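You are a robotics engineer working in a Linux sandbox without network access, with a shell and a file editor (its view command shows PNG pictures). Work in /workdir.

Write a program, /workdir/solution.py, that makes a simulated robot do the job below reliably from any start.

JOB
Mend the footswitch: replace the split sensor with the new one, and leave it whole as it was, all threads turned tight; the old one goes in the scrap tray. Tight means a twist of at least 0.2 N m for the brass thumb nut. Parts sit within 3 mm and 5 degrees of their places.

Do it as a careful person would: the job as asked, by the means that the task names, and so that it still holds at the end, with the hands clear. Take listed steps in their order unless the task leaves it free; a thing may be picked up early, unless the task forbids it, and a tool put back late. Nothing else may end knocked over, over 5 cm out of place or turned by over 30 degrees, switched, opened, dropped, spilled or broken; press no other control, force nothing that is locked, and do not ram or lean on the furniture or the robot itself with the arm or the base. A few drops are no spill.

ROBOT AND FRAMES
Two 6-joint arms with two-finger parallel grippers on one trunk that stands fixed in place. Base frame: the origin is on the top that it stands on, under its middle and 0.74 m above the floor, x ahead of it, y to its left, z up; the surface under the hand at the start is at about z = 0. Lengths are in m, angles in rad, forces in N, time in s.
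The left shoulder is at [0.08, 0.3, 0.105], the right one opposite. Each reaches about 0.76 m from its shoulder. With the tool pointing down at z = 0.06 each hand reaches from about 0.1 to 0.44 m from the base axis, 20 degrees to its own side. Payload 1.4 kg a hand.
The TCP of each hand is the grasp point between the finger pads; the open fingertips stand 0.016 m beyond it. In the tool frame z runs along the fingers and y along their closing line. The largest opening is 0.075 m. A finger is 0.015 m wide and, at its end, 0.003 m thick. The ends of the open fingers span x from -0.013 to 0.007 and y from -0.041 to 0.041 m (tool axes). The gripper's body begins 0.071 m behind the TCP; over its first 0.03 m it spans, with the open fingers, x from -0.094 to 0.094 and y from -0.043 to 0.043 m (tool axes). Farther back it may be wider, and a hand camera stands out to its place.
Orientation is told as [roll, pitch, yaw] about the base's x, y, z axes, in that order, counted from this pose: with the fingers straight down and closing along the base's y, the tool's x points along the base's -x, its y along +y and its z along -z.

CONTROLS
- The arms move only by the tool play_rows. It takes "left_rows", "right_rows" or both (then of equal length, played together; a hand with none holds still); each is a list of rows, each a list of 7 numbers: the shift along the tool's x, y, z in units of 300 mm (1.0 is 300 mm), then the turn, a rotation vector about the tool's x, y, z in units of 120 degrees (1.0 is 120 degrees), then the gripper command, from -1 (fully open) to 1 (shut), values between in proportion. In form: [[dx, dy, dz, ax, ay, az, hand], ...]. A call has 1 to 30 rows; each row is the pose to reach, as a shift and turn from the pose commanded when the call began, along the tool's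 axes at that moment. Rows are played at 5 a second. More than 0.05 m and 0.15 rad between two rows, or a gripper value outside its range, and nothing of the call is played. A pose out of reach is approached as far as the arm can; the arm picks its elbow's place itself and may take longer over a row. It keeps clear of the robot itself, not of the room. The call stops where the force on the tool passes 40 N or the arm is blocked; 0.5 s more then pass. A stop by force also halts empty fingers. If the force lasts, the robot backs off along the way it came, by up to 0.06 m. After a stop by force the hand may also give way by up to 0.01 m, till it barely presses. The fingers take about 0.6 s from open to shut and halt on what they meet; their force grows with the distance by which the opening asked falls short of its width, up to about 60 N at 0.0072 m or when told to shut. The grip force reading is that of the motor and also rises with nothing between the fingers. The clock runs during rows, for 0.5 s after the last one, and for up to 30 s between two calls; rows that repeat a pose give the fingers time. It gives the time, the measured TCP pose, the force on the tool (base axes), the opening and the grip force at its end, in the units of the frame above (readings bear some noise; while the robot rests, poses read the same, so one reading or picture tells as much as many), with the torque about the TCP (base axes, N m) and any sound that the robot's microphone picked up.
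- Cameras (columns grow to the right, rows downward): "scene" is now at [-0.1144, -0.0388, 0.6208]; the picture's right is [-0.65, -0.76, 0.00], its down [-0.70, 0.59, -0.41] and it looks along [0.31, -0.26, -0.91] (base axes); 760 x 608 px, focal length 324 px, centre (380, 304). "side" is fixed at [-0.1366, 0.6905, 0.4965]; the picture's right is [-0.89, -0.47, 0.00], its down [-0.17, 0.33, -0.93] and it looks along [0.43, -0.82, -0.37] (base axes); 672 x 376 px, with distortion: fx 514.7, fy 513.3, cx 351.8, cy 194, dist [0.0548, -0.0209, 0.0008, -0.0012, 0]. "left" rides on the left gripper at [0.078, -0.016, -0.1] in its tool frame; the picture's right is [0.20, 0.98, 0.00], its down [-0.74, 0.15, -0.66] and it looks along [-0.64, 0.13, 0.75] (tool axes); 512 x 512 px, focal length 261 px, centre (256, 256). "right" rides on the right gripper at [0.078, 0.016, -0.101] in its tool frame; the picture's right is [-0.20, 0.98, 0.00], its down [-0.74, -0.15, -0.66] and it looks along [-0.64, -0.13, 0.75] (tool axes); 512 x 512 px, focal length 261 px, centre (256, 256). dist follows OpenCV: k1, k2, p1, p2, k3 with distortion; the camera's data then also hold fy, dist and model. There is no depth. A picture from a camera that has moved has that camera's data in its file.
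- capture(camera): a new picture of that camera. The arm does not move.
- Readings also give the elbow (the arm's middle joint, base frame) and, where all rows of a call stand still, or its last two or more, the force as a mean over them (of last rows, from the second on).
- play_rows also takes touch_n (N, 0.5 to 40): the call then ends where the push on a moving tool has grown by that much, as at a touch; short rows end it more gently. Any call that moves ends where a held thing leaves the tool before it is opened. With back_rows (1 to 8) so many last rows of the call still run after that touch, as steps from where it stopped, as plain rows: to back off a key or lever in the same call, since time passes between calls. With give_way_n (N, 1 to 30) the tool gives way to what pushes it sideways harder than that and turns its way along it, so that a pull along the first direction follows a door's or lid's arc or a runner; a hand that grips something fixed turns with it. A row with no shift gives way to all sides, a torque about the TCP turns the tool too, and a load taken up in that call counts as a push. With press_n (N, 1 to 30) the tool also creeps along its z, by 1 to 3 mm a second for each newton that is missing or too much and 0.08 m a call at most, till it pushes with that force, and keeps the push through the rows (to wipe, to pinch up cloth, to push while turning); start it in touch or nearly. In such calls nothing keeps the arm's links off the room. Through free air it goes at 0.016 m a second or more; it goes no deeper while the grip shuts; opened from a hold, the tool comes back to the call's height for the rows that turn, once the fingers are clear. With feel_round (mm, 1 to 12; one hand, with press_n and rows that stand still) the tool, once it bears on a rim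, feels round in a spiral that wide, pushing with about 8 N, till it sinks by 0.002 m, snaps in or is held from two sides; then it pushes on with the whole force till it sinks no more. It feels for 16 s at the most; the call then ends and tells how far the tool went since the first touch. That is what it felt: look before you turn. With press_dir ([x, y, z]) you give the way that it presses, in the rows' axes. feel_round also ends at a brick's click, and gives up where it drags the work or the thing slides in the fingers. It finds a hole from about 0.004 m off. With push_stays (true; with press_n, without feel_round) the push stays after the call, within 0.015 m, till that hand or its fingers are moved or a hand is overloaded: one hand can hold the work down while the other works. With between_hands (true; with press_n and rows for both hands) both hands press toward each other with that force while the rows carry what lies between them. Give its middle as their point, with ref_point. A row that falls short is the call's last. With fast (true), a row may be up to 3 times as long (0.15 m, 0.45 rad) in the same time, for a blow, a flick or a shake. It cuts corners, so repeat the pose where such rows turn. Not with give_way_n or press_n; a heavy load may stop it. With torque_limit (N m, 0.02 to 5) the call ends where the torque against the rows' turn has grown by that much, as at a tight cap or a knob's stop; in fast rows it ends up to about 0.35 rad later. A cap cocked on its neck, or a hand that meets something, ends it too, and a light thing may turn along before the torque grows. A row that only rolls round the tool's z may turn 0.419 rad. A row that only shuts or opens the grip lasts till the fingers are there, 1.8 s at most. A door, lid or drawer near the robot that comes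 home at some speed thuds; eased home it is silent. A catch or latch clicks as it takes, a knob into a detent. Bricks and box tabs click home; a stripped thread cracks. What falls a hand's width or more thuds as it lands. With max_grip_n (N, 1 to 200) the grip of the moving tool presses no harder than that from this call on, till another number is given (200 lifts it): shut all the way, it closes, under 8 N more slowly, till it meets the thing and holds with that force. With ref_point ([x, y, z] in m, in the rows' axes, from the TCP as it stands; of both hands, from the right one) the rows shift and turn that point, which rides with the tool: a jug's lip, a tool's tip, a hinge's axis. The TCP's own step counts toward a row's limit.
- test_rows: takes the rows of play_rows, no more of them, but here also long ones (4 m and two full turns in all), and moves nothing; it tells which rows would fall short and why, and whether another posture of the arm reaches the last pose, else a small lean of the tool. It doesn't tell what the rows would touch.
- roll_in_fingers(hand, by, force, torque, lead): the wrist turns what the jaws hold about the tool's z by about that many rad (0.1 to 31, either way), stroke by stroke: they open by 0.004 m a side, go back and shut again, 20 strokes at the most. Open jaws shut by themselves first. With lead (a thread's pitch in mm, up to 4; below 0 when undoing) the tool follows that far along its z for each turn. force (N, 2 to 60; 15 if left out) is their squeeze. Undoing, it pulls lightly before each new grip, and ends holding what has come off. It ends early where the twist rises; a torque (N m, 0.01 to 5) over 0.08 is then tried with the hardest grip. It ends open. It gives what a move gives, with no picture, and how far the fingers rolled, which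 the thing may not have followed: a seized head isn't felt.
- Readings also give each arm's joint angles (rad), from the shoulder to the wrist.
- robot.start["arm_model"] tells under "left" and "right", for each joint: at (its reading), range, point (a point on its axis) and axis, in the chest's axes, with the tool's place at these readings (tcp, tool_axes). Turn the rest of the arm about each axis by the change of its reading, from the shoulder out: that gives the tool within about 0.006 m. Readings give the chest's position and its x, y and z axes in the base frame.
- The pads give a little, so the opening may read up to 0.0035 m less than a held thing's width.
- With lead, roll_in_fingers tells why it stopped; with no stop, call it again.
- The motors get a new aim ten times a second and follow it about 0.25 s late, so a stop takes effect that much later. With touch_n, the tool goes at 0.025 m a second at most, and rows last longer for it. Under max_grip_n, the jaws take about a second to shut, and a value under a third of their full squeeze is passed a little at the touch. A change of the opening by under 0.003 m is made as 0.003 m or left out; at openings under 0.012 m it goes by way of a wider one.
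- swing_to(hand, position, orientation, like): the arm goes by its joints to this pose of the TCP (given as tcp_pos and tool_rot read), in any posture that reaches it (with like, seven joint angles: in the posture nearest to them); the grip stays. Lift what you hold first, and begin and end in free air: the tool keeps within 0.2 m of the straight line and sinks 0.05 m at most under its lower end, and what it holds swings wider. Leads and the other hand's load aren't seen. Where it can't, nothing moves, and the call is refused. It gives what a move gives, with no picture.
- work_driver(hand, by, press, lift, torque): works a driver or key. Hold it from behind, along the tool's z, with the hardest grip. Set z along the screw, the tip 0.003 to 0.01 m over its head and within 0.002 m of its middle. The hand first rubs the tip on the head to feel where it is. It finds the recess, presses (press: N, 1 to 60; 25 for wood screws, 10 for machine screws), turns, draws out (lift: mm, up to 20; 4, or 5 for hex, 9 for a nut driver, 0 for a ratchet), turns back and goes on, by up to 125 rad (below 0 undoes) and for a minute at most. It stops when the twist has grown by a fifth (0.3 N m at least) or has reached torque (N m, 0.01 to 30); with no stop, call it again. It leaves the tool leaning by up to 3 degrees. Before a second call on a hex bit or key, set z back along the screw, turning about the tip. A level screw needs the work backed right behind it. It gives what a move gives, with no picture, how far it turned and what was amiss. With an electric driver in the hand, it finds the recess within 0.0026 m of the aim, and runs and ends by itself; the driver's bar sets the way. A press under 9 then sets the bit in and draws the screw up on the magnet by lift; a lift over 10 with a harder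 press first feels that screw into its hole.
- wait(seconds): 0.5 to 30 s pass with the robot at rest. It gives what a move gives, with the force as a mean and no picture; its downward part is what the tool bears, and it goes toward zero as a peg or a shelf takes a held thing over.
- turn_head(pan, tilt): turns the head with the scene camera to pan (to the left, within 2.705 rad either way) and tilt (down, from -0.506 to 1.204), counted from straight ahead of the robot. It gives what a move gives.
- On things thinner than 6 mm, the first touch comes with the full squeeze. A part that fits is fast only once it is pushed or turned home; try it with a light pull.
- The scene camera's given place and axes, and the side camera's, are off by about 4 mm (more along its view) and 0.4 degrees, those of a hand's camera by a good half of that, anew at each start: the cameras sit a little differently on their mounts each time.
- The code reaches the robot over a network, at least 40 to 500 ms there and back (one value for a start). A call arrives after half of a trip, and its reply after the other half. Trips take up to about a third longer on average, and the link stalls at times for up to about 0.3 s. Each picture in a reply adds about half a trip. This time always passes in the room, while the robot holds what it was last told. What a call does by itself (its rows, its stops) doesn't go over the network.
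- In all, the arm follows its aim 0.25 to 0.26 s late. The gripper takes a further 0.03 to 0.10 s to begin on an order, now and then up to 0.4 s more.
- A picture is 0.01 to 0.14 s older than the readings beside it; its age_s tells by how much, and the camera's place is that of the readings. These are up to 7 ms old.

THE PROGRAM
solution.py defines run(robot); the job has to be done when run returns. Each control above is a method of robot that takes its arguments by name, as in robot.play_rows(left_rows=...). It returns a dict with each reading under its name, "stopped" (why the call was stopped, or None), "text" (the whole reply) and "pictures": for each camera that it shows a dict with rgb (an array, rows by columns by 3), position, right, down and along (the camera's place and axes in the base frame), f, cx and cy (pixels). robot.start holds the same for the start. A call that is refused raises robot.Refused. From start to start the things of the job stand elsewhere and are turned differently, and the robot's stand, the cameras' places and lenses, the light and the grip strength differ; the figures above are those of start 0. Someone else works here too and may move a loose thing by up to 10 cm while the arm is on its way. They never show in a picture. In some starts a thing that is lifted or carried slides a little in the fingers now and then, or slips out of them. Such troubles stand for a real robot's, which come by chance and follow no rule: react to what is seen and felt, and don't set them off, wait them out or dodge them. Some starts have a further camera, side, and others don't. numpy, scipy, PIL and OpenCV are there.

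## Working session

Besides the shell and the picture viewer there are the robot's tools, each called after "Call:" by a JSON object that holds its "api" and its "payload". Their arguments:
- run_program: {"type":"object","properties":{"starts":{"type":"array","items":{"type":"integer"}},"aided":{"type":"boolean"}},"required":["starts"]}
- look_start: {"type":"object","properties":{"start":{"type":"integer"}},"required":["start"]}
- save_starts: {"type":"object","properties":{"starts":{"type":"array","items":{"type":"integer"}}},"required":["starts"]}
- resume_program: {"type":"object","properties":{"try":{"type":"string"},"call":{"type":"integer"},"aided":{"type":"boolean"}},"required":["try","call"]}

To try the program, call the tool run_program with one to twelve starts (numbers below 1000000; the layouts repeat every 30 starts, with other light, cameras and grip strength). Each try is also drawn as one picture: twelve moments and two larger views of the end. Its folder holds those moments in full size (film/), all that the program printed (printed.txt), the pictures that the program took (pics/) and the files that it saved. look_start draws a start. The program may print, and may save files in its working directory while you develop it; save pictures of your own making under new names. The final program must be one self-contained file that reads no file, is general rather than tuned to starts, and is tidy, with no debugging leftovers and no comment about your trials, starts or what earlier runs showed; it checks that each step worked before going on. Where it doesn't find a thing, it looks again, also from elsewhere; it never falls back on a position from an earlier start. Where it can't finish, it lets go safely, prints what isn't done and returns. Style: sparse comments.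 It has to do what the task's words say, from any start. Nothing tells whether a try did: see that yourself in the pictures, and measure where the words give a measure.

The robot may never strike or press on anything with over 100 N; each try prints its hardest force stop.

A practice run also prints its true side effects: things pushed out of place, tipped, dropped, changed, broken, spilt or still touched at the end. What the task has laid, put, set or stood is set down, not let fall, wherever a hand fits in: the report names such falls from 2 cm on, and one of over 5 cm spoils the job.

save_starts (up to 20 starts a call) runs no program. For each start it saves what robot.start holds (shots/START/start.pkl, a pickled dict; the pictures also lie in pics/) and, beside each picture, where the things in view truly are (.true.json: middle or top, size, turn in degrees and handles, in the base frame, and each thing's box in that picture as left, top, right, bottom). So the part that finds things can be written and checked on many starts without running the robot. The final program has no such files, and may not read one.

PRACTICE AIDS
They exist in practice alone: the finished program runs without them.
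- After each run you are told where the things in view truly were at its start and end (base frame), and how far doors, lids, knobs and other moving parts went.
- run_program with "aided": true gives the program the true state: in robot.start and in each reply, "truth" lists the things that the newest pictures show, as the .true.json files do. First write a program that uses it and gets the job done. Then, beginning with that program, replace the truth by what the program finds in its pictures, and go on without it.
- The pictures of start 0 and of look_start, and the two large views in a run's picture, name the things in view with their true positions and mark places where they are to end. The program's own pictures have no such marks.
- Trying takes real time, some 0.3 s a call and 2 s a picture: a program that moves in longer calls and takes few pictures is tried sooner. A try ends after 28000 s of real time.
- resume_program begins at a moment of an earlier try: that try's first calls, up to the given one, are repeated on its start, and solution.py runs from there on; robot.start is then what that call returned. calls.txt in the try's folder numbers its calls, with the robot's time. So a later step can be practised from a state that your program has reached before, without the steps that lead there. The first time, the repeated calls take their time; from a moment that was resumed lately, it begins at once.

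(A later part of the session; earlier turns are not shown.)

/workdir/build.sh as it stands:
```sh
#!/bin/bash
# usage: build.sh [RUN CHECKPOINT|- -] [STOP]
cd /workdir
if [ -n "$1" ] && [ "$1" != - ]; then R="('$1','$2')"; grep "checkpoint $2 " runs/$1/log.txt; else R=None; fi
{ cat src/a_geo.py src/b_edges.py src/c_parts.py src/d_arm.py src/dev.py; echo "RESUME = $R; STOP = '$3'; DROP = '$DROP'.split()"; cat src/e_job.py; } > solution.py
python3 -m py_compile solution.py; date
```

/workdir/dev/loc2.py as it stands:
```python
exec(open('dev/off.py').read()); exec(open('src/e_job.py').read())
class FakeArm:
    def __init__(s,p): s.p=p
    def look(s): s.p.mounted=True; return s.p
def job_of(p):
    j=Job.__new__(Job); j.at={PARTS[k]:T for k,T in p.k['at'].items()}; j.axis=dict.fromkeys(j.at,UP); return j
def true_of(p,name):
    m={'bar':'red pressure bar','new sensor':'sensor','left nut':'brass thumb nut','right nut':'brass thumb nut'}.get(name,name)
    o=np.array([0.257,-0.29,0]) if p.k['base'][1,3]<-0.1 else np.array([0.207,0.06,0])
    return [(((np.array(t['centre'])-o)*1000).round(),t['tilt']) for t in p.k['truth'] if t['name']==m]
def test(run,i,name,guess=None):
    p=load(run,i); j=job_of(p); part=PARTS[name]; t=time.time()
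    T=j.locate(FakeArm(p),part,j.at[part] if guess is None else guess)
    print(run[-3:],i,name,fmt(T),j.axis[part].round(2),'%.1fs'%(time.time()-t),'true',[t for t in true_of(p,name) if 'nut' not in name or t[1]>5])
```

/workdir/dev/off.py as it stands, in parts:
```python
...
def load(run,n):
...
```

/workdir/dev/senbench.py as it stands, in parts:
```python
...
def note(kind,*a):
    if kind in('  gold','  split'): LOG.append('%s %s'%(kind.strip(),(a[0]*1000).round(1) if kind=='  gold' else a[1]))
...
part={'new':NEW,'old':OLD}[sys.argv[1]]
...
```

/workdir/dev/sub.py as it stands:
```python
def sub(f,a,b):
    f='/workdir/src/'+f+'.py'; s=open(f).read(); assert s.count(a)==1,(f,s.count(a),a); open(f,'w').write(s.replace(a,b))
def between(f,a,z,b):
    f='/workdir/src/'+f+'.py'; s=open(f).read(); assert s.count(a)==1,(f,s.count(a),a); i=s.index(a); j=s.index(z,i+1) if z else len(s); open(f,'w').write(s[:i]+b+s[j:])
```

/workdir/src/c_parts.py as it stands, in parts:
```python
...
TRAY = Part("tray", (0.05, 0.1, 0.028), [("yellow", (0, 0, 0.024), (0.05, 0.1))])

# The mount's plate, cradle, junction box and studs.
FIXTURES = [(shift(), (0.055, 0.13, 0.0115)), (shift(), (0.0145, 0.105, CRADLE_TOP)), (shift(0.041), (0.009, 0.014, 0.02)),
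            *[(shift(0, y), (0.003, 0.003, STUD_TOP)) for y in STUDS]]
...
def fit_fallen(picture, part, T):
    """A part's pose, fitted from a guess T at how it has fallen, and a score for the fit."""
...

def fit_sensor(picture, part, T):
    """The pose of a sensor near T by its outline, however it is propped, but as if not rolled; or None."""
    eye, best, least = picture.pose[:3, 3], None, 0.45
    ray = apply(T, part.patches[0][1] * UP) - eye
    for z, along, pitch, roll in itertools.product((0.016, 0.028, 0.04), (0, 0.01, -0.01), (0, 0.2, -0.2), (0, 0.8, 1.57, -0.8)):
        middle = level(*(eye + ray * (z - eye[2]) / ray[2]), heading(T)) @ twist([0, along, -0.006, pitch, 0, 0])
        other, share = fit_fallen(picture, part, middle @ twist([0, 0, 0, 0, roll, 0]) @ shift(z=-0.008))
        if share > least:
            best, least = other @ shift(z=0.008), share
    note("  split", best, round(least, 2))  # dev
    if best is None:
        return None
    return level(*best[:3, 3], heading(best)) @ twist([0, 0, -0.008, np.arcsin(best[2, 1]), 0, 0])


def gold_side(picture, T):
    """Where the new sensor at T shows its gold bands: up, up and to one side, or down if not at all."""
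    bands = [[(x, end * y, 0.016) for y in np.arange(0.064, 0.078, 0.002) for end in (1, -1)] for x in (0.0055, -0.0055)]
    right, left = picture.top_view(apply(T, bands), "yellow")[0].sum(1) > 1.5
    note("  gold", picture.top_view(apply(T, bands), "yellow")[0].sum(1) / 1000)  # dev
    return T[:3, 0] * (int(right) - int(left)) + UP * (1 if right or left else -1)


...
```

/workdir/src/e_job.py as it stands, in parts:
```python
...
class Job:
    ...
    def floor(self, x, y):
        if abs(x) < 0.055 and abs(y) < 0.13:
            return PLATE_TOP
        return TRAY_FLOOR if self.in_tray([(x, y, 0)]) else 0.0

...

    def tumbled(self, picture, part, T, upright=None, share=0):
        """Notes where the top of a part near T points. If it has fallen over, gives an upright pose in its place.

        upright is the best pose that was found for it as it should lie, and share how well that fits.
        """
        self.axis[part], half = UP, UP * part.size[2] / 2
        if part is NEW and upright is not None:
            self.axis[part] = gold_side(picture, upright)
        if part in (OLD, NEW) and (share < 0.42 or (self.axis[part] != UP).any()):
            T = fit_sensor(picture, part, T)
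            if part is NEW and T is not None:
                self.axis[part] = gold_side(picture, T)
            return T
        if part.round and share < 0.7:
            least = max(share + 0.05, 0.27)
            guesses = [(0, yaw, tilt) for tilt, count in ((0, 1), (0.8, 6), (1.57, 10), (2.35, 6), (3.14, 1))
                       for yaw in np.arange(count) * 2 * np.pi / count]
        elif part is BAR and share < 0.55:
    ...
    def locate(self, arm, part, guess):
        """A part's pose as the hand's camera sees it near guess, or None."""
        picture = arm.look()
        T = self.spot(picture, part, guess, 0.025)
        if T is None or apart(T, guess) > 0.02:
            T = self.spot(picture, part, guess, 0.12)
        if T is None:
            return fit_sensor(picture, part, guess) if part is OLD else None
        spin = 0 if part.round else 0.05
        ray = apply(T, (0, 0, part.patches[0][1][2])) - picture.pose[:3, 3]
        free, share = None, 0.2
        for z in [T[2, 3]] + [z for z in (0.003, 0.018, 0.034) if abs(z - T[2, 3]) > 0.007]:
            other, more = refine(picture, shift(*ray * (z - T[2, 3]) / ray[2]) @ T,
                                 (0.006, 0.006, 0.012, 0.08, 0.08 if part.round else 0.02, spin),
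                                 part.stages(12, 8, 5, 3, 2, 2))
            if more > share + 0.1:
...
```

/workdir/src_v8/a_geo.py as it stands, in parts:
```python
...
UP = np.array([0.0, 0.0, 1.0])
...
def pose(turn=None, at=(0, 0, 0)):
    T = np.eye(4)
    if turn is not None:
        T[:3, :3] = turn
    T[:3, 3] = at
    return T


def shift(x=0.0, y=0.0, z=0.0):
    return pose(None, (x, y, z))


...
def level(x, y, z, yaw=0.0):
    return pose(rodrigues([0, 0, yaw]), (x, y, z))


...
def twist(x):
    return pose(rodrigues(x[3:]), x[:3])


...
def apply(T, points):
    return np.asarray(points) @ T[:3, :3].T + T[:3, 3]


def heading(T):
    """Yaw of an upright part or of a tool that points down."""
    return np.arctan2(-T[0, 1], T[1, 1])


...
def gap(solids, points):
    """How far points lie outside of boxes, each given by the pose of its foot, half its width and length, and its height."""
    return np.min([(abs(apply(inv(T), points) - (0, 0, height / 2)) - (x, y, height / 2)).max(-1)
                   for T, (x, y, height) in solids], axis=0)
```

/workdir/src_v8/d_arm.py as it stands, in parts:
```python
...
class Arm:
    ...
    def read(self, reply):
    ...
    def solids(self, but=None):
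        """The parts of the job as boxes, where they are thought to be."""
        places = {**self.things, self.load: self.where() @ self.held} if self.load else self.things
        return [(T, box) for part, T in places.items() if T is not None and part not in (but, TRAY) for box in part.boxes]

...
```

```bash
cd /workdir && sed -n 365,710p src/e_job.py
```

```text
        arm.travel(raised(place, CARRY) @ inv(arm.held))
        arm.move(shift(z=0.02) @ place @ leaning @ inv(arm.held))
        self.lower(arm, place @ leaning)
        self.at[part] = place
        arm.move(shift(z=0.06) @ place @ part.hold)

    def lift(self, arm):
        """Lifts what the hand holds straight up, unless it is fast to something, and gives its pose."""
        part, start = arm.load, arm.where()
        height = CARRY - apply(start @ arm.held, part.ends)[:, 2].min()
        for z in (0.008, height) if height > 0.012 else (height,) if height > 0.002 else ():
            arm.move(shift(z=z) @ start, pace=0.006)
            if arm.pull() > 7:
                arm.move(start, pace=0.006)
                self.at[part] = arm.let_go()
                raise Mishap("the %s does not come free" % part.name)
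        return arm.see_load(arm.look())

    def put_down(self, arm, goal):
        """Carries the load over goal, lowers it till it bears, and lets go."""
        part = arm.load
        goal = self.facing(arm, part, goal)
        if goal is None:
            raise Mishap("the %s cannot be put there" % part.name)
        for _ in range(3):
            arm.travel(raised(goal, CARRY) @ inv(arm.held))
            if apart(arm.see_load(arm.look()), goal) < 0.01:
                break
        self.lower(arm, goal)

    def lower(self, arm, goal):
        part = arm.load
        for above in (0.008, 0.002, -0.003, -0.007, -0.011, -0.015, -0.019):
            tool = shift(z=above) @ goal @ inv(arm.held)
            arm.move(tool, pace=0.012)
            if arm.where()[2, 3] - tool[2, 3] > 0.002 and above < 0.005:
                break
        self.at[part] = flattened(arm.let_go(), goal[2, 3])
        if lean(arm.where()) > 0.4:
            arm.move(arm.where() @ shift(z=-0.025), pace=0.005)
        arm.rise()

    def press(self, arm, goal, depth):
        """Lowers the load to depth under goal; where it catches, rubs it round. Tells if it got near goal."""
        arm.move(shift(z=-depth) @ goal @ inv(arm.held), pace=0.004)
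        for radius in (0.002, 0.0035, None):
            T = arm.see_load(arm.look())
            down = T[2, 3] < goal[2, 3] + 2 * depth
            if down or not radius:
                return down
            tool = shift(z=-depth) @ goal @ inv(arm.held)
            ring = [shift(radius * np.cos(a), radius * np.sin(a)) @ tool for a in np.arange(12) * np.pi / 5] + [tool]
            path = [arm.joints_for(T, margin=0) for T in ring]
            if any(q is None for q in path):
                return False
            arm.play(arm.against_friction(path))

    def insert(self, arm, goal, entry):
        """Lines the load up over goal, just above the height at which it may catch, and lowers it home."""
        part = arm.load
        goal = self.facing(arm, part, goal)
        if goal is None:
            raise Mishap("the place of the %s is out of reach" % part.name)
        over = raised(goal, entry + 0.004)
        for _ in range(3):
            arm.see_load(arm.hover(raised(goal, CARRY) @ inv(arm.held)))
            for count in range(6):
                arm.move(over @ inv(arm.held), pace=0.01, insist=count > 0)
                T = arm.see_load(arm.look())
                miss = norm((apply(T, part.ends) - apply(over, part.ends))[:, :2], axis=1).max()
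                note("  miss", round(miss * 1000, 2))  # dev
                if miss < 0.0007 + 0.0001 * count:
                    break
            halfway = raised(goal, max(goal[2, 3], entry - 0.005))
            if self.press(arm, halfway, 0.001) and (halfway[2, 3] == goal[2, 3] or self.press(arm, goal, 0.002)):
                self.at[part] = arm.let_go()
                return
        raise Mishap("the %s does not go home" % part.name)

    def recover(self):
        """Sets down what is still held and lifts the hands."""
        for arm in self.arms:
            if arm.load and arm.grips():
                self.lift(arm)
                self.put_down(arm, self.aside(arm.load, [arm]))
            elif arm.load:
                part, T = arm.load, arm.let_go()
                self.at[part] = flattened(T, self.floor(*T[:2, 3]))
            elif arm.opening < CLEAR:
                arm.grip(max(CLEAR, arm.width))
            arm.rise()

    def attempt(self, step, *args):
        """Does a step, beginning it again after each mishap."""
        for count in range(8):
            try:
                if count:
                    self.recover()
                return step(*args)
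            except (Mishap, self.robot.Refused) as mishap:
                why = str(mishap)
                note("MISHAP", why)  # dev
        raise Trouble(why)

    # ------------------------------------------------------------ the nuts

    def nut_height(self, nut, picture=None):
        """Measures how high a nut sits on its stud; if it is not there, notes where it is."""
        y, z = STUDS_OF[nut], self.at[nut][2, 3]
        z = self.height_on_stud(picture or self.arm.look(), nut, z)
        if z is None:
            self.at[nut] = shift(0, y, PLATE_TOP)
            raise Mishap("the %s is not seen on its stud" % nut.name)
        self.at[nut] = shift(0, y, z)
        return z

    def on_stud(self, nut):
        T = self.at[nut]
        upright = lean(T) < 0.1 and self.axis[nut][2] > UPRIGHT
        return upright and apart(T, shift(0, STUDS_OF[nut])) < 0.003 and NUT_REST - 0.003 < T[2, 3] < NUT_FREE + 0.0025

    def stand_up(self, arm):
        """Sets a fallen nut down where there is room, and rolls it upright by quarter turns between the fingers."""
        nut = arm.load
        place = self.turning_place(arm, lambda place: [rocked(place, 0.006, angle) for angle in (-ROCK, ROCK)])
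        arm.travel(raised(place, CARRY) @ inv(arm.held))
        self.lower(arm, place)
        T = self.locate(arm, nut, place)
        if T is None or apart(T, place) > 0.015 or self.axis[nut][2] > UPRIGHT or self.askew(nut, place) > 0.3:
            return
        _, across, up = self.axis[nut] @ place[:3, :3]
        self.at[nut] = place = level(*T[:2, 3], 0, heading(place))
        angle = -ROCK if across < -0.5 else ROCK
        arm.move(rocked(place, 0.04, -angle), nut.width + 0.018)
        for z in (0.006, 0.012) if up < -0.7 else (0.012,):
            arm.move(rocked(place, 0.025, -angle))
            arm.move(rocked(place, z, -angle), pace=0.008)
            arm.grip(nut.squeeze)
            for height, way in ((0.025, -1), (0.025, 1), (0.016 - z, 1)):
                arm.move(rocked(place, height, way * angle), pace=0.008)
            arm.grip(nut.width + 0.018)
            arm.move(rocked(place, 0.025, angle))
        arm.move(shift(z=0.065) @ place @ nut.hold)

    def straddle(self, nut, yaw):
        """Puts the open fingers round a nut on its stud, and gives the nut's height."""
        arm, y = self.arm, STUDS_OF[nut]
        self.use(arm)
        z = self.nut_height(nut, arm.hover(downward(0, y, 0.08, yaw), CLEAR))
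        arm.move(downward(0, y, z + NUT_GRASP, yaw), pace=0.01)
        return self.nut_height(nut)

    def take_off(self, nut):
        """Runs a nut up its stud by quick strokes, counting its way, and pulls it off by slow ones."""
        arm, y = self.arm, STUDS_OF[nut]
        if not self.on_stud(nut):
            return self.set_aside(nut)
        low, high = arm.yaw_range(y)
        rise = PITCH * (high - low) / (2 * np.pi)
        z = max(self.straddle(nut, low), NUT_REST)
        for count in range(24):
            if z + rise < THREAD_END - 0.0007:
                arm.stroke(y, z + NUT_GRASP, z + rise + NUT_GRASP, low, high, HARD if count == 0 else nut.squeeze)
            elif self.pull_off(nut, z, low, high):
                self.lift(arm)
                return self.put_down(arm, self.aside(nut, [arm]))
            z = min(z + rise, THREAD_END)
            if count % 4 == 1:
                z = min(z, self.nut_height(nut) + HEIGHT_DOUBT)
            self.at[nut] = shift(0, y, z)
        raise Mishap("the %s does not come up its stud" % nut.name)

    def pull_off(self, nut, z, low, high):
        """Turns a nut under a light pull. Tells if it came off; if not, it is let go again."""
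        arm, y = self.arm, STUDS_OF[nut]
        arm.move(downward(0, y, z + NUT_GRASP, low))
        arm.grip(nut.squeeze)
        before = arm.take(nut, shift(0, y, z))
        pulled = arm.where()[2, 3] + 0.005
        arm.move(downward(0, y, pulled, low))
        arm.stroke(y, pulled, pulled, low, high, nut.squeeze, back=False, rate=0.2)
        arm.move(downward(0, y, pulled + 0.004, high))
        if arm.see_load(arm.look())[2, 3] > before[2, 3] + 0.0035:
            return True
        arm.move(downward(0, y, pulled - 0.004, high))
        arm.let_go()
        arm.play(arm.against_friction(arm.way_back(y, z + NUT_GRASP, high, low)), fast=True)
        return False

    def put_on(self, nut):
        """Starts a nut on its stud, runs it down and turns it tight."""
        arm, y, z = self.arm, STUDS_OF[nut], NUT_REST
        if not self.on_stud(nut):
            self.pick(nut, arm)
            self.insert(arm, shift(0, y, NUT_FREE), STUD_TOP)
            self.at[nut], z = shift(0, y, NUT_FREE), THREAD_END
        low, high = arm.yaw_range(y)
        drop = PITCH * (high - low) / (2 * np.pi)
        z = max(z, self.straddle(nut, high) - HEIGHT_DOUBT)
        for count in range(20):
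            if z - drop < NUT_REST + 0.001:
                break
            arm.stroke(y, z + NUT_GRASP - 0.001, z - drop + NUT_GRASP - 0.001, high, low, nut.squeeze)
            z -= drop
            if count % 3 == 2:
                z = max(z, self.nut_height(nut) - HEIGHT_DOUBT)
            self.at[nut] = shift(0, y, z)
        else:
            raise Mishap("the %s does not run down its stud" % nut.name)
        self.tighten(nut, low, high)
        arm.rise()
        if self.nut_height(nut) > NUT_REST + 0.0025:
            raise Mishap("the %s is tight before it is down" % nut.name)

    def tighten(self, nut, low, high):
        """Turns a nut by long steps till it bears, then by short ones till it is tight."""
        arm, y, z, peak = self.arm, STUDS_OF[nut], NUT_REST + NUT_GRASP, 0
        for _ in range(7):
            yaw = high - 0.1
            arm.move(downward(0, y, z, yaw))
            friction = np.clip(arm.twist(), 0.04, 0.2)
            arm.grip(HARD)
            if not arm.grips():
                raise Mishap("the fingers missed the %s" % nut.name)
            while peak < TIGHT and yaw > low + 0.1:
                step = min(0.42 if peak < 0.1 else 0.09, yaw - low)
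                arm.stroke(y, z, z, yaw, yaw - step, HARD, back=False)
                yaw, peak = yaw - step, max(peak, arm.twist() - friction)
            arm.grip(CLEAR)
            if peak >= TIGHT:
                return
            arm.play(arm.against_friction(arm.way_back(y, z, yaw, high)), fast=True)
            arm.look()
        self.at[nut] = shift(0, y, PLATE_TOP)
        raise Mishap("the %s does not get tight" % nut.name)

    # ------------------------------------------------------------ the other parts

    def set_aside(self, part):
        self.pick(part, self.arm)
        self.put_down(self.arm, self.aside(part, [self.arm]))

    def find_tray(self, arm):
        self.at[TRAY] = next(self.search(TRAY, arm), None)
        if self.at[TRAY] is None:
            raise Trouble("the scrap tray is not to be seen")

    def place_in_tray(self, arm):
        """The place nearest to the tray's middle to which the arm can bring the split sensor, or None."""
        for x, y, yaw in sorted(itertools.product((0, 1, -1), repeat=3), key=norm):
            T = self.facing(arm, OLD, raised(self.at[TRAY], TRAY_FLOOR) @ level(0.014 * x, 0.012 * y, 0, 0.17 * yaw))
            if T is not None:
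                return T
        return None

    def over_tray(self, arm):
        """Carries the split sensor over the tray, and gives its place in it."""
        goal = self.place_in_tray(arm)
        for _ in range(5):
            if goal is None:
                break
            arm.travel(raised(goal, CARRY) @ inv(arm.held))
            picture = arm.look()
            T = arm.see_load(picture)
            picture.cover(inv(arm.eye) @ arm.held, OLD.corners)
            tray = self.spot(picture, TRAY, raised(self.at[TRAY], 0), 0.12)
            if tray is None:
                self.find_tray(arm)
            else:
                self.at[TRAY] = tray
            goal = self.place_in_tray(arm)
            if tray is not None and goal is not None and apart(T, goal) < 0.02 and abs(wrap(heading(T) - heading(goal))) < 0.25:
                return goal
        raise Mishap("the hand does not get over the scrap tray")

    def scrap(self):
        if self.at[TRAY] is None:
            self.find_tray(self.arm)
        arm = next((arm for arm in self.arms if self.place_in_tray(arm) is not None), None)
        if arm is None:
            self.at[TRAY] = None
            raise Mishap("the scrap tray is out of reach")
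        if not self.in_tray(apply(self.at[OLD], OLD.ends)):
            self.pick(OLD, arm)
            self.lower(arm, self.over_tray(arm))
        T = self.locate(arm, OLD, self.at[OLD])
        if T is not None:
            self.at[OLD] = T
        if not self.in_tray(apply(self.at[OLD], OLD.ends)):
            raise Mishap("the split sensor is not in the tray")

    def fit_part(self, part, height, entry):
        arm, goal = self.arm, shift(z=height)
        self.pick(part, arm)
        self.insert(arm, goal, entry)
        arm.rise(0.07)
        T = self.locate(arm, part, self.at[part])
        if T is not None:
            self.at[part] = T
        if (T is None or self.axis[part][2] < UPRIGHT
                or norm(abs(apply(T, part.ends)) - abs(apply(goal, part.ends)), axis=1).max() > 0.002):
            raise Mishap("the %s does not sit in its place" % part.name)

    def retire(self):
        self.recover()
        for arm in self.arms:
            if arm.woken:
                arm.travel(arm.rest_pose(), OPEN)

    def release(self):
        """Sets down what is held right where it is, and lifts the hands."""
        for arm in self.arms:
            with contextlib.suppress(Trouble, self.robot.Refused):
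                if arm.load:
                    T = arm.where() @ arm.held
                    self.lower(arm, raised(T, self.floor(*T[:2, 3])))
            with contextlib.suppress(Trouble, self.robot.Refused):
                arm.load = None
                arm.grip(max(CLEAR, arm.width))
                arm.rise(0.12)


def run(robot):
    job = None if RESUME else Job(robot)
    steps = [("find the footswitch", Job.survey),
             *[("take off the " + nut.name, Job.take_off, nut) for nut in NUTS],
             ("take off the bar", Job.set_aside, BAR),
             ("scrap the split sensor", Job.scrap),
             ("fit the new sensor", Job.fit_part, NEW, SEAT, CRADLE_TOP),
             ("put back the bar", Job.fit_part, BAR, BAR_REST, STUD_TOP),
             *[("put back and tighten the " + nut.name, Job.put_on, nut) for nut in NUTS]]
    job, steps = dev_begin(job, robot, steps)  # dev
    try:
        while steps:
            job.attempt(steps[0][1], job, *steps[0][2:])
            if checkpoint(job, steps[0][0]): return  # dev
            steps.pop(0)
    except Trouble as why:
        print("Stopped: %s. Not done: %s." % (why, "; ".join(step[0] for step in steps)))
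    try:
        job.attempt(job.retire)
    except Trouble as why:
        job.release()
        print("The hands may not be clear: %s." % why)
```

```bash
cd /workdir && cat dev/senbench.py dev/sub.py lg.sh dev/tight.py; ls runs | tail -50; ls dev
```

```text
exec(open('dev/loc2.py').read())
import glob,re
LOG=[]
def note(kind,*a):
    if kind in('  gold','  split'): LOG.append('%s %s'%(kind.strip(),(a[0]*1000).round(1) if kind=='  gold' else a[1]))
def origin(p):
    b=p.k['base'][1,3]; return np.array([0.207,0.06,0]) if b>-0.1 else np.array([0.257,-0.34 if b<-0.315 else -0.29,0])
def one(run,i,part,guess=None):
    p=load(run,i); j=job_of(p); LOG.clear()
    class A(FakeArm):
        def look(s): s.p.mounted=True; return s.p
    t=[t for t in p.k['truth'] if t['name']==('sensor' if part is NEW else 'split sensor')]
    T=j.locate(A(p),part,j.at[part] if j.at[part] is not None else level(*(np.array(t[0]['centre'])-origin(p))[:2],0,np.radians(t[0]['yaw']+90)))
    err=None if T is None or not t else ((apply(T,UP*0.008)-(np.array(t[0]['centre'])-origin(p)))*1000).round()
    print(run[:3],run[-3:],i,part.name[:3],fmt(T),'err',err,'tilt',t and t[0]['tilt'],'axis',j.axis[part].round(1),*LOG,flush=True)
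def pics(run,name):
    L=open('runs/%s/log.txt'%run).read().split('\n'); out=[]
    for a,b in zip(L,L[1:]):
        if a.startswith('  pic ') and b.startswith('  spot '+name): out.append(int(a.split()[1]))
    return out
part={'new':NEW,'old':OLD}[sys.argv[1]]
for pat in sys.argv[2:]:
    for d in sorted(glob.glob('runs/'+pat)):
        for i in pics(d[5:],part.name): one(d[5:],i,part)
def sub(f,a,b):
    f='/workdir/src/'+f+'.py'; s=open(f).read(); assert s.count(a)==1,(f,s.count(a),a); open(f,'w').write(s.replace(a,b))
def between(f,a,z,b):
    f='/workdir/src/'+f+'.py'; s=open(f).read(); assert s.count(a)==1,(f,s.count(a),a); i=s.index(a); j=s.index(z,i+1) if z else len(s); open(f,'w').write(s[:i]+b+s[j:])
#!/bin/bash
# usage: lg.sh RUN [from-regex] [lines] : compact log
sed -n "/${2:-.}/,\$p" runs/$1/log.txt | grep -v "^  refine\|^  sight\|^  pic [0-9]* $\|^    \|^  File\|^Traceback\|^$" | sed 's/aim-q \[[^]]*\] //; s/ play / /; s/{.fast.: True}/fast/' | cut -c1-${W:-190} | head -${3:-80}
import sys,re,glob
for d in sorted(glob.glob('runs/%s_*'%sys.argv[1])):
    L=open(d+'/log.txt').read().split('\n'); out=[]; seg=[]
    for l in L:
        if l.startswith('=== checkpoint'):
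            n=l.split()[2]
            if n in('nut0','nut1'):
                ms=[float(m.group(1)) for m in (re.search(r' M (-?[\d.]+) G',x) for x in seg) if m]
                out.append('%s %s'%(n,sorted(ms)[-3:]))
            seg=[]
        else: seg.append(l)
    F=max(max(abs(float(v)) for v in m.group(1).split(',')) for m in (re.search(r' F \[([^\]]*)\]',x) for x in L) if m)
    print(d[5:],*out,'Fmax',F,'tumbled',sum('tumbled' in l for l in L),'miss',[l.split()[1] for l in L if l.startswith('  miss')], [l for l in L if l.startswith('MISHAP')])
025_start171
025_start173
025_start175
025_start176
025_start178
025_start182
026_start157
027_start157
028_start157
029_start106
029_start108
029_start113
029_start119
029_start121
030_start108
030_start113
030_start119
030_start121
030_start129
031_start108
031_start113
031_start119
031_start122
031_start131
032_start113
032_start119
032_start135
032_start146
033_start106
033_start108
033_start113
033_start121
033_start129
034_start106
034_start113
034_start119
034_start122
034_start144
035_start110
035_start112
035_start117
035_start124
035_start125
035_start128
035_start159
035_start163
035_start165
035_start168
035_start174
035_start179
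X.pkl
att.py
ba.pkl
ba.py
barbench.py
base0.py
batch.py
batch2.py
bench.py
col.py
feas.py
fing.pkl
fing.py
fing2.py
fit0.py
heldbench.py
kf.py
loc2.py
locbench.py
nutrows.pkl
off.py
oldbench.py
ref.py
senbench.py
slides.py
sub.py
t1.py
t10.py
t11.py
t12.py
t13.py
t14.py
t15.py
t16.py
t2.py
t3.py
t4.py
t5.py
t6.py
t7.py
t8.py
t9.py
tight.py
trueslide.py
v1.pkl
v2.pkl
```

```bash
cd /workdir && cat dev/loc2.py && python3 - <<'E'
exec(open('/workdir/dev/sub.py').read())
between('c_parts','def fit_sensor(','def gold_side','')
sub('c_parts','.sum(1) > 1.5','.sum(1) > 1')
sub('e_job','''    def tumbled(self, picture''','''    def fit_sensor(self, picture, part, T):
        """The pose of a sensor near T by its outline, however it is propped, but as if not rolled; or None."""
        eye, best, least = picture.pose[:3, 3], None, 0.45
        ray = apply(T, part.patches[0][1] * UP) - eye
        for z, along, pitch, roll in itertools.product((0.016, 0.028, 0.04, 0.052), (0, 0.012, -0.012), (0, 0.2, -0.2),
                                                       (0, 0.8, 1.57, -0.8)):
            middle = level(*(eye + ray * (z - eye[2]) / ray[2]), heading(T)) @ twist([0, along, -0.006, pitch, 0, 0])
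            other, share = fit_fallen(picture, part, middle @ twist([0, 0, 0, 0, roll, 0]) @ shift(z=-0.008))
            other = other @ shift(z=0.008)
            if share > least and all(z - self.floor(x, y) > 0.004 for x, y, z in apply(other, part.ends)):
                best, least = other, share
        note("  split", best, round(least, 2))  # dev
        if best is None:
            return None
        return level(*best[:3, 3], heading(best)) @ twist([0, 0, -0.008, np.arcsin(best[2, 1]), 0, 0])

    def tumbled(self, picture''')
sub('e_job','T = fit_sensor(picture','T = self.fit_sensor(picture')
sub('e_job','return fit_sensor(picture','return self.fit_sensor(picture')
E
./build.sh - -; (time python3 dev/senbench.py old '034_*' > /tmp/old.txt 2>&1) 2>&1 | grep real & (time python3 dev/senbench.py new '034_*' > /tmp/new.txt 2>&1) 2>&1 | grep real; wait; cat /tmp/old.txt /tmp/new.txt
```

```text
exec(open('dev/off.py').read()); exec(open('src/e_job.py').read())
class FakeArm:
    def __init__(s,p): s.p=p
    def look(s): s.p.mounted=True; return s.p
def job_of(p):
    j=Job.__new__(Job); j.at={PARTS[k]:T for k,T in p.k['at'].items()}; j.axis=dict.fromkeys(j.at,UP); return j
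def true_of(p,name):
    m={'bar':'red pressure bar','new sensor':'sensor','left nut':'brass thumb nut','right nut':'brass thumb nut'}.get(name,name)
    o=np.array([0.257,-0.29,0]) if p.k['base'][1,3]<-0.1 else np.array([0.207,0.06,0])
    return [(((np.array(t['centre'])-o)*1000).round(),t['tilt']) for t in p.k['truth'] if t['name']==m]
def test(run,i,name,guess=None):
    p=load(run,i); j=job_of(p); part=PARTS[name]; t=time.time()
    T=j.locate(FakeArm(p),part,j.at[part] if guess is None else guess)
    print(run[-3:],i,name,fmt(T),j.axis[part].round(2),'%.1fs'%(time.time()-t),'true',[t for t in true_of(p,name) if 'nut' not in name or t[1]>5])
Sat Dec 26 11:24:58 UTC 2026
real	1m0.176s
real	3m38.762s
034 106 48 spl [1.0 -0.6 11.0|0.0 -0.0 0.2] err [ 1. -1. -0.] tilt 0 axis [0. 0. 1.]
034 106 49 spl [0.7 -0.7 11.0|0.0 0.0 -0.1] err [ 1. -1. -0.] tilt 0 axis [0. 0. 1.]
034 106 52 spl [-21.8 -151.9 27.1|-10.7 0.0 9.1] err [-0.  5.  2.] tilt 11 axis [0. 0. 1.] split 0.72
034 106 53 spl [-19.9 -150.1 25.9|-9.8 0.0 5.4] err [-0.  5.  1.] tilt 11 axis [0. 0. 1.] split 0.62
034 106 54 spl [-13.4 -147.6 17.6|0.0 0.0 10.1] err [ 7.  6. -7.] tilt 11 axis [0. 0. 1.] split 0.46
034 106 55 spl [-20.1 -152.3 26.6|-9.3 0.0 4.9] err [-0.  3.  1.] tilt 11 axis [0. 0. 1.] split 0.71
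034 106 56 spl [-20.6 -152.0 35.4|-2.0 0.1 4.7] err [-1.  2. 10.] tilt 11 axis [0. 0. 1.]
034 106 57 spl None err None tilt 11 axis [0. 0. 1.] split 0.45
034 106 58 spl None err None tilt 11 axis [0. 0. 1.] split 0.45
034 106 59 spl [-20.5 -153.6 25.0|-9.8 0.0 4.9] err [-1.  2. -0.] tilt 11 axis [0. 0. 1.] split 0.55
034 106 60 spl [-27.2 -154.7 37.7|10.7 0.0 7.2] err [-7. -2. 13.] tilt 11 axis [0. 0. 1.] split 0.62
034 106 61 spl [-20.8 -153.8 17.4|-2.4 0.0 4.3] err [-1.  1. -8.] tilt 11 axis [0. 0. 1.]
034 106 62 spl [-20.0 -152.9 13.6|0.5 -0.0 4.8] err [ -0.   1. -11.] tilt 11 axis [0. 0. 1.]
034 113 43 spl [0.0 0.1 11.0|0.0 0.0 -0.1] err [0. 0. 0.] tilt 0 axis [0. 0. 1.]
034 113 44 spl [0.3 0.1 11.0|0.0 0.0 0.2] err [0. 0. 0.] tilt 0 axis [0. 0. 1.]
034 113 47 spl [0.5 -0.1 11.0|0.0 0.0 -0.4] err [-1. -0.  0.] tilt 0 axis [0. 0. 1.]
034 113 48 spl [0.8 -0.4 11.0|0.0 0.0 -0.1] err [-0. -0.  0.] tilt 0 axis [0. 0. 1.]
034 113 49 spl [1.0 -0.4 11.0|0.0 -0.0 0.2] err [ 0. -0.  0.] tilt 0 axis [0. 0. 1.]
034 113 53 spl [1.5 -284.6 4.0|0.0 -0.0 12.3] err [-1.  0.  0.] tilt 0 axis [0. 0. 1.]
034 119 50 spl [-0.1 0.1 11.0|0.0 -0.0 -0.2] err [-0.  0.  0.] tilt 0 axis [0. 0. 1.]
034 119 51 spl [0.2 0.1 11.0|0.0 0.0 -0.1] err [0. 0. 0.] tilt 0 axis [0. 0. 1.]
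034 119 54 spl None err None tilt 99 axis [0. 0. 1.] split 0.45
034 119 55 spl [11.1 -135.4 37.9|-8.7 0.0 -8.4] err [-4. -3. 12.] tilt 99 axis [0. 0. 1.] split 0.76
034 119 56 spl [18.0 -133.5 29.6|-6.4 0.0 -10.4] err [ 3. -2.  4.] tilt 99 axis [0. 0. 1.]
034 119 57 spl [15.8 -131.6 26.4|-5.2 0.0 -7.2] err [1. 0. 0.] tilt 99 axis [0. 0. 1.] split 0.73
034 119 58 spl [-1.9 -204.5 12.9|0.3 0.0 -4.3] err [-17. -74. -13.] tilt 99 axis [0. 0. 1.] split 0.63
034 119 59 spl None err None tilt 99 axis [0. 0. 1.] split 0.45
034 119 60 spl [17.5 -130.4 24.0|-4.4 0.0 -6.3] err [ 3.  1. -2.] tilt 99 axis [0. 0. 1.] split 0.63
034 119 61 spl [15.4 -133.4 25.3|-8.8 0.0 -8.2] err [ 1. -1. -1.] tilt 99 axis [0. 0. 1.] split 0.79
034 122 48 spl [1.0 -0.6 11.0|0.0 0.0 0.2] err [ 2. -1. -0.] tilt 0 axis [0. 0. 1.]
034 122 49 spl [0.1 -0.7 11.0|0.0 0.0 0.1] err [ 1. -1. -0.] tilt 0 axis [0. 0. 1.]
034 122 52 spl [4.2 -129.6 37.2|10.7 0.0 0.7] err [ 1. -1.  0.] tilt 11 axis [0. 0. 1.] split 0.65
034 122 53 spl [12.6 -135.3 14.6|10.4 0.0 0.9] err [ 10.  -7. -23.] tilt 11 axis [0. 0. 1.] split 0.72
034 122 54 spl [3.2 -128.2 40.3|10.2 0.0 0.4] err [0. 0. 3.] tilt 11 axis [0. 0. 1.] split 0.55
034 122 55 spl [-5.6 -137.5 16.4|10.8 0.0 0.7] err [ -9.  -9. -21.] tilt 11 axis [0. 0. 1.] split 0.59
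034 122 56 spl [-1.8 -135.1 11.1|0.9 0.0 0.8] err [ -5.  -5. -26.] tilt 11 axis [0. 0. 1.]
034 122 57 spl [11.5 -142.7 14.1|1.4 0.1 -1.6] err [  9. -13. -23.] tilt 11 axis [0. 0. 1.] split 0.45
034 122 58 spl None err None tilt 11 axis [0. 0. 1.] split 0.45
034 122 59 spl [4.9 -129.6 36.2|9.8 0.0 -0.1] err [ 2. -1. -1.] tilt 11 axis [0. 0. 1.] split 0.53
034 122 60 spl [-1.1 -143.6 22.8|11.5 0.0 0.5] err [ -4. -15. -14.] tilt 11 axis [0. 0. 1.] split 0.7
034 122 61 spl [2.5 -129.9 29.8|11.3 0.0 0.6] err [-0. -2. -7.] tilt 11 axis [0. 0. 1.] split 0.65
034 122 62 spl [2.9 -113.0 38.4|11.5 0.0 0.7] err [-0. 15.  1.] tilt 11 axis [0. 0. 1.] split 0.54
034 122 66 spl [6.9 -277.0 4.0|-0.0 0.0 3.3] err [-0. -2.  0.] tilt 0 axis [0. 0. 1.]
034 144 46 spl [0.5 -0.2 11.0|0.0 0.0 0.0] err [ 1. -0. -0.] tilt 0 axis [0. 0. 1.]
034 144 47 spl [0.2 -0.5 11.0|0.0 0.0 -0.2] err [ 1. -0. -0.] tilt 0 axis [0. 0. 1.]
034 144 50 spl [9.4 -140.8 24.9|-9.6 -0.0 -8.2] err [ 1.  1. -3.] tilt 54 axis [0. 0. 1.] split 0.66
034 144 51 spl [10.4 -141.8 24.5|-8.8 0.0 -8.8] err [ 2. -1. -4.] tilt 54 axis [0. 0. 1.] split 0.63
034 144 52 spl [3.3 -137.6 40.0|-8.6 0.0 -9.0] err [-5.  4. 12.] tilt 54 axis [0. 0. 1.] split 0.77
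034 144 53 spl [9.4 -140.7 25.6|-8.9 0.0 -8.6] err [ 1.  1. -2.] tilt 54 axis [0. 0. 1.] split 0.53
034 144 54 spl None err None tilt 54 axis [0. 0. 1.] split 0.45
034 144 55 spl [11.2 -187.3 15.1|11.1 0.0 -0.9] err [  2. -49. -13.] tilt 54 axis [0. 0. 1.] split 0.67
034 144 56 spl None err None tilt 54 axis [0. 0. 1.] split 0.45
034 144 57 spl [8.7 -139.0 28.5|-7.9 0.0 -9.1] err [-0.  2.  0.] tilt 54 axis [0. 0. 1.] split 0.69
034 113 54 new [3.7 294.6 -0.0|0.0 0.0 -74.2] err [-0.  1. -0.] tilt 0 axis [0. 0. 1.] gold [2.  1.7]
034 113 55 new [3.0 295.6 -0.0|-0.0 -0.0 -74.1] err [-1.  2. -0.] tilt 0 axis [0. 0. 1.] gold [4.1 4.2]
034 113 56 new [4.6 295.3 -0.0|-0.0 -0.0 -74.1] err [ 1.  1. -0.] tilt 0 axis [0. 0. 1.] gold [6.  6.2]
034 113 57 new [4.3 295.0 0.0|0.0 0.0 -74.3] err [0. 1. 0.] tilt 0 axis [0. 0. 1.] gold [4.6 4.1]
034 113 58 new [5.1 295.0 -0.0|-0.0 -0.0 -74.2] err [ 1.  1. -0.] tilt 0 axis [0. 0. 1.] gold [6.  6.1]
034 113 59 new [4.3 295.8 0.0|0.0 -0.0 -74.2] err [0. 2. 0.] tilt 0 axis [0. 0. 1.] gold [4.9 4.2]
034 113 60 new [5.6 294.5 -0.0|-0.0 -0.0 -74.6] err [ 2.  0. -0.] tilt 0 axis [0. 0. 1.] gold [6.  5.9]
034 113 63 new [-31.5 49.9 13.5|-0.4 0.0 -159.3] err [-1.  3.  3.] tilt 180 axis [-0. -0. -1.] gold [0. 0.] split 0.88 gold [0. 0.]
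034 113 64 new [-30.3 47.2 10.8|-0.4 0.0 -159.4] err [-0.  0. -0.] tilt 180 axis [-0. -0. -1.] gold [0. 0.] split 0.76 gold [0. 0.]
034 113 65 new [-33.2 53.2 14.8|-0.2 0.0 -159.4] err [-3.  6.  4.] tilt 180 axis [-0. -0. -1.] gold [0. 0.] split 0.72 gold [0. 0.]
034 113 85 new [0.3 7.9 14.1|-2.4 0.0 -179.7] err [-1. -0. -1.] tilt 177 axis [-0. -0. -1.] gold [0. 0.] split 0.83 gold [0. 0.]
034 113 86 new [0.4 7.8 12.9|-1.5 0.0 -179.9] err [-1. -0. -2.] tilt 177 axis [-0. -0. -1.] gold [0. 0.] split 0.79 gold [0. 0.]
034 113 87 new [0.6 7.6 13.2|-2.0 0.0 -179.9] err [-0. -1. -2.] tilt 177 axis [-0. -0. -1.] gold [0. 0.] split 0.75 gold [0. 0.]
034 113 88 new [0.5 7.8 13.1|-1.7 0.0 -179.9] err [-1. -0. -2.] tilt 177 axis [-0. -0. -1.] gold [0. 0.] split 0.81 gold [0. 0.]
034 113 89 new [0.4 7.6 13.9|-2.5 0.0 -179.8] err [-1. -1. -1.] tilt 177 axis [-0. -0. -1.] gold [0. 0.] split 0.75 gold [0. 0.]
034 113 123 new [62.7 -3.5 -6.3|5.7 0.1 179.9] err [-3. -5. -9.] tilt 21 axis [0. 0. 1.] gold [4. 4.]
034 113 124 new [64.2 -1.5 -1.8|-0.6 0.0 179.8] err [-2. -4. -5.] tilt 21 axis [0. 0. 1.] gold [4.5 4.9] split 0.87 gold [4.4 4.7]
034 113 125 new [63.5 0.6 -0.0|-0.0 0.0 179.7] err [-2. -1. -3.] tilt 21 axis [0. 0. 1.] gold [4.2 5. ]
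034 113 126 new [63.9 0.7 -0.0|0.0 0.0 179.8] err [-2. -1. -3.] tilt 21 axis [0. 0. 1.] gold [4.8 5.1]
034 122 67 new [-18.4 290.6 0.0|0.0 -0.0 -29.7] err [-2.  3.  0.] tilt 0 axis [0. 0. 1.] gold [4.  3.9]
034 122 68 new [-16.8 288.7 -0.0|-0.0 0.0 -29.7] err [-1.  1. -0.] tilt 0 axis [0. 0. 1.] gold [5.3 3.9]
034 122 71 new [-6.9 144.0 10.3|-7.1 -0.4 -17.6] err [ 1. -0.  1.] tilt 7 axis [0. 0. 1.] gold [2.1 2.3]
034 122 72 new [-5.3 145.4 4.5|-2.3 -0.1 -16.9] err [ 3.  1. -5.] tilt 7 axis [0. 0. 1.] gold [4. 4.]
034 122 73 new [-5.0 145.5 5.1|-3.2 0.3 -16.8] err [ 3.  1. -4.] tilt 7 axis [0. 0. 1.] gold [5.2 3.7]
034 122 83 new [1.1 0.7 11.0|0.0 0.0 0.0] err [ 2.  1. -2.] tilt 2 axis [0. 0. 1.] gold [4.  3.8]
```

```bash
cd /workdir && python3 - <<'E'
exec(open('/workdir/dev/sub.py').read())
sub('e_job','''            if share > least and all(z - self.floor(x, y) > 0.004 for x, y, z in apply(other, part.ends)):
''','''            if share > least and 0.004 < self.headroom(part, other) < 0.014:
''')
sub('e_job','''    def fit_sensor(self''','''    def headroom(self, part, T):
        """How near a part's length at T comes to the table or to what stands on it."""
        walls = [] if self.at[TRAY] is None else [(self.at[TRAY] @ T, size) for T, size in TRAY_WALLS]
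        points = apply(T, np.linspace(*part.ends, 50))
        return min(points[:, 2].min(), gap(FIXTURES + walls + self.arm.solids(but=part), points).min())

    def fit_sensor(self''')
sub('c_parts','''
# The mount's plate''','''TRAY_WALLS = [wall for s in (1, -1) for wall in ((shift(0.05 * s), (0.001, 0.1, 0.028)), (shift(0, 0.1 * s), (0.05, 0.001, 0.028)))]

# The mount's plate''')
E
sed -i 's/j.axis=dict.fromkeys(j.at,UP); return j/j.axis=dict.fromkeys(j.at,UP); j.arm=Arm.__new__(Arm); j.arm.load=None; j.arm.things=j.at; return j/' dev/loc2.py
./build.sh - -; python3 dev/senbench.py old 034_start106 034_start119 034_start113 > /tmp/old.txt 2>&1 & python3 dev/senbench.py old 034_start122 034_start144 > /tmp/old2.txt 2>&1; wait; cat /tmp/old.txt /tmp/old2.txt | grep -v "tilt 0"
```

```text
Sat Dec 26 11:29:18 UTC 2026
034 106 52 spl [-21.8 -151.9 27.1|-10.7 0.0 9.1] err [-0.  5.  2.] tilt 11 axis [0. 0. 1.] split 0.72
034 106 53 spl [-19.9 -150.1 25.9|-9.8 0.0 5.4] err [-0.  5.  1.] tilt 11 axis [0. 0. 1.] split 0.62
034 106 54 spl [-17.2 -149.0 27.9|9.6 0.0 14.4] err [3. 4. 3.] tilt 11 axis [0. 0. 1.] split 0.46
034 106 55 spl [-20.1 -152.3 26.6|-9.3 0.0 4.9] err [-0.  3.  1.] tilt 11 axis [0. 0. 1.] split 0.71
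034 106 56 spl [-20.6 -152.0 35.4|-2.0 0.1 4.7] err [-1.  2. 10.] tilt 11 axis [0. 0. 1.]
034 106 57 spl None err None tilt 11 axis [0. 0. 1.] split 0.45
034 106 58 spl None err None tilt 11 axis [0. 0. 1.] split 0.45
034 106 59 spl [-20.5 -153.6 25.0|-9.8 0.0 4.9] err [-1.  2. -0.] tilt 11 axis [0. 0. 1.] split 0.55
034 106 60 spl [-27.2 -154.7 37.7|10.7 0.0 7.2] err [-7. -2. 13.] tilt 11 axis [0. 0. 1.] split 0.62
034 106 61 spl [-20.8 -153.8 17.4|-2.4 0.0 4.3] err [-1.  1. -8.] tilt 11 axis [0. 0. 1.]
034 106 62 spl [-20.0 -152.9 13.6|0.5 -0.0 4.8] err [ -0.   1. -11.] tilt 11 axis [0. 0. 1.]
034 119 54 spl None err None tilt 99 axis [0. 0. 1.] split 0.45
034 119 55 spl [11.1 -135.4 37.9|-8.7 0.0 -8.4] err [-4. -3. 12.] tilt 99 axis [0. 0. 1.] split 0.76
034 119 56 spl [18.0 -133.5 29.6|-6.4 0.0 -10.4] err [ 3. -2.  4.] tilt 99 axis [0. 0. 1.]
034 119 57 spl [15.8 -131.6 26.4|-5.2 0.0 -7.2] err [1. 0. 0.] tilt 99 axis [0. 0. 1.] split 0.73
034 119 58 spl [-6.2 -202.2 24.1|11.1 0.0 -1.9] err [-21. -73.  -2.] tilt 99 axis [0. 0. 1.] split 0.58
034 119 59 spl None err None tilt 99 axis [0. 0. 1.] split 0.45
034 119 60 spl [17.5 -130.4 24.0|-4.4 0.0 -6.3] err [ 3.  1. -2.] tilt 99 axis [0. 0. 1.] split 0.63
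034 119 61 spl [15.3 -133.5 25.8|-7.3 0.0 -7.9] err [ 0. -2. -0.] tilt 99 axis [0. 0. 1.] split 0.76
034 122 52 spl [4.2 -129.6 37.2|10.7 0.0 0.7] err [ 1. -1.  0.] tilt 11 axis [0. 0. 1.] split 0.65
034 122 53 spl [4.9 -119.9 37.3|10.4 0.0 0.9] err [2. 9. 0.] tilt 11 axis [0. 0. 1.] split 0.62
034 122 54 spl [3.2 -128.2 40.3|10.2 0.0 0.4] err [0. 0. 3.] tilt 11 axis [0. 0. 1.] split 0.55
034 122 55 spl [-7.8 -129.5 11.0|0.0 -0.0 7.2] err [-11.   1. -26.] tilt 11 axis [0. 0. 1.] split 0.45
034 122 56 spl [-1.8 -135.1 11.1|0.9 0.0 0.8] err [ -5.  -5. -26.] tilt 11 axis [0. 0. 1.]
034 122 57 spl [11.5 -142.7 14.1|1.4 0.1 -1.6] err [  9. -13. -23.] tilt 11 axis [0. 0. 1.] split 0.45
034 122 58 spl None err None tilt 11 axis [0. 0. 1.] split 0.45
034 122 59 spl [4.9 -129.6 36.2|9.8 0.0 -0.1] err [ 2. -1. -1.] tilt 11 axis [0. 0. 1.] split 0.53
034 122 60 spl [2.7 -135.4 38.7|11.3 0.0 0.5] err [-0. -7.  1.] tilt 11 axis [0. 0. 1.] split 0.6
034 122 61 spl [3.3 -128.5 38.7|12.2 0.0 0.5] err [ 0. -0.  2.] tilt 11 axis [0. 0. 1.] split 0.6
034 122 62 spl [3.5 -116.8 40.8|11.5 -0.0 0.7] err [ 0. 12.  4.] tilt 11 axis [0. 0. 1.] split 0.54
034 144 50 spl [9.3 -139.3 26.0|-8.4 0.0 -8.3] err [ 0.  2. -2.] tilt 54 axis [0. 0. 1.] split 0.6
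034 144 51 spl [10.4 -141.8 24.5|-8.8 0.0 -8.8] err [ 2. -1. -4.] tilt 54 axis [0. 0. 1.] split 0.63
034 144 52 spl [3.3 -137.6 40.0|-8.6 0.0 -9.0] err [-5.  4. 12.] tilt 54 axis [0. 0. 1.] split 0.77
034 144 53 spl [9.4 -140.7 25.6|-8.9 0.0 -8.6] err [ 1.  1. -2.] tilt 54 axis [0. 0. 1.] split 0.53
034 144 54 spl None err None tilt 54 axis [0. 0. 1.] split 0.45
034 144 55 spl [6.4 -172.1 28.3|8.7 0.0 -1.9] err [ -3. -33.   0.] tilt 54 axis [0. 0. 1.] split 0.63
034 144 56 spl None err None tilt 54 axis [0. 0. 1.] split 0.45
034 144 57 spl [8.7 -139.0 28.5|-7.9 0.0 -9.1] err [-0.  2.  0.] tilt 54 axis [0. 0. 1.] split 0.69
```

```bash
cd /workdir && cat dev/off.py && python3 - <<'E'
import pickle,numpy as np,cv2
ims=[]
for run,i in (('034_start122',53),('034_start122',55),('034_start122',56),('034_start106',54),('034_start106',56),('034_start106',62)):
    k=pickle.load(open('runs/%s/k/k%03d.pkl'%(run,i),'rb')) if __import__('os').path.exists('runs/%s/k/k%03d.pkl'%(run,i)) else pickle.load(open('runs/%s/k%03d.pkl'%(run,i),'rb'))
    ims.append(k['rgb'])
m=np.vstack([np.hstack(ims[:3]),np.hstack(ims[3:])])
cv2.imwrite('/tmp/m.png',m[...,::-1])
E
```

```text
import sys,pickle,json,time,numpy as np,cv2
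for f in ('a_geo','b_edges','c_parts','d_arm'): exec(open(f'src/{f}.py').read())
np.set_printoptions(precision=2,suppress=True,linewidth=200)
def fmt(T):
    if T is None: return 'None'
    e = Rotation.from_matrix(T[:3, :3] @ (DOWN if T[2, 2] < 0 else np.eye(3))).as_euler('xyz')
    return '[%.1f %.1f %.1f|%.1f %.1f %.1f]' % (*(T[:3, 3] * 1000), *np.degrees(e))
QUIET=False
def note(kind,*a):
    if not QUIET: print(kind,*[fmt(x) if isinstance(x,np.ndarray) and x.shape==(4,4) else x for x in a])
def load(run,n):
    k=pickle.load(open(f'runs/{run}/k{n:03d}.pkl','rb')); P=k['pose']
    p=Picture(dict(f=k.get('f',261.1),cx=k['rgb'].shape[1]/2,cy=k['rgb'].shape[0]/2,right=P[:3,0],down=P[:3,1],along=P[:3,2],position=P[:3,3],rgb=k['rgb']))
    if 'hidden' in k: p.hidden=k['hidden'].copy()
    else:
        c=inv(k['eye']); p.cover(c,HAND_BODY)
        for side in (1,-1):
            corners=finger_outline(k['width'],side); p.cover(c,corners[:5]); root=corners[5]+[0,0.02*side,-0.03]
            p.cover(c,[corners[0],corners[4],corners[5],root,root-[0,0.035*side,0]])
    p.tool=P@inv(k['eye']); p.k=k
    return p
def draw(p,T,edges,box=None,size=600,reach=2):
    V=inv(p.pose)@T
    pts=np.concatenate([p.project(V,e.points) for e in edges]); pts=pts[p.shows(pts)] if p.shows(pts).any() else pts
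    if box is None:
        c=(pts.min(0)+pts.max(0))/2; h=(pts.max(0)-pts.min(0)).max()/2+12; box=(c[0]-h,c[1]-h,2*h)
    S=size/box[2]
    im=cv2.warpAffine(np.ascontiguousarray(p.rgb[...,::-1]).astype(np.uint8),np.array([[S,0,-box[0]*S],[0,S,-box[1]*S]]),(size,size),flags=cv2.INTER_CUBIC)
    for e in edges:
        P,u,n,_=p.find_edges(V,e,reach); m=p.project(V,P)
        for a,b,nn in zip(m,u,n):
            ok=abs((a-b)@nn)<0.7
            cv2.circle(im,tuple(((a-box[:2])*S).astype(int)),2,(0,255,0) if ok else (255,0,255),-1)
            if not ok: cv2.line(im,tuple(((a-box[:2])*S).astype(int)),tuple(((b-box[:2])*S).astype(int)),(255,0,255),1)
    return im
def sheet(ims,cols=3):
    ims=list(ims)
    while len(ims)%cols: ims.append(ims[0]*0)
    cv2.imwrite('pics/a.png',np.vstack([np.hstack(ims[i:i+cols]) for i in range(0,len(ims),cols)]))
PARTS={p.name:p for p in (*NUTS,BAR,NEW,OLD,TRAY)}
def solids_of(p):
    at={PARTS[k]:T for k,T in p.k['at'].items()}
    if p.k['load']: at[PARTS[p.k['load']]]=p.tool@p.k['held']
    return [(T,b) for part,T in at.items() if T is not None and part is not TRAY for b in part.boxes]
def prep(run,n):
    p=load(run,n)
    if p.k['load']: p.cover(inv(p.k['eye'])@p.k['held'],PARTS[p.k['load']].corners,3)
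    return p
```

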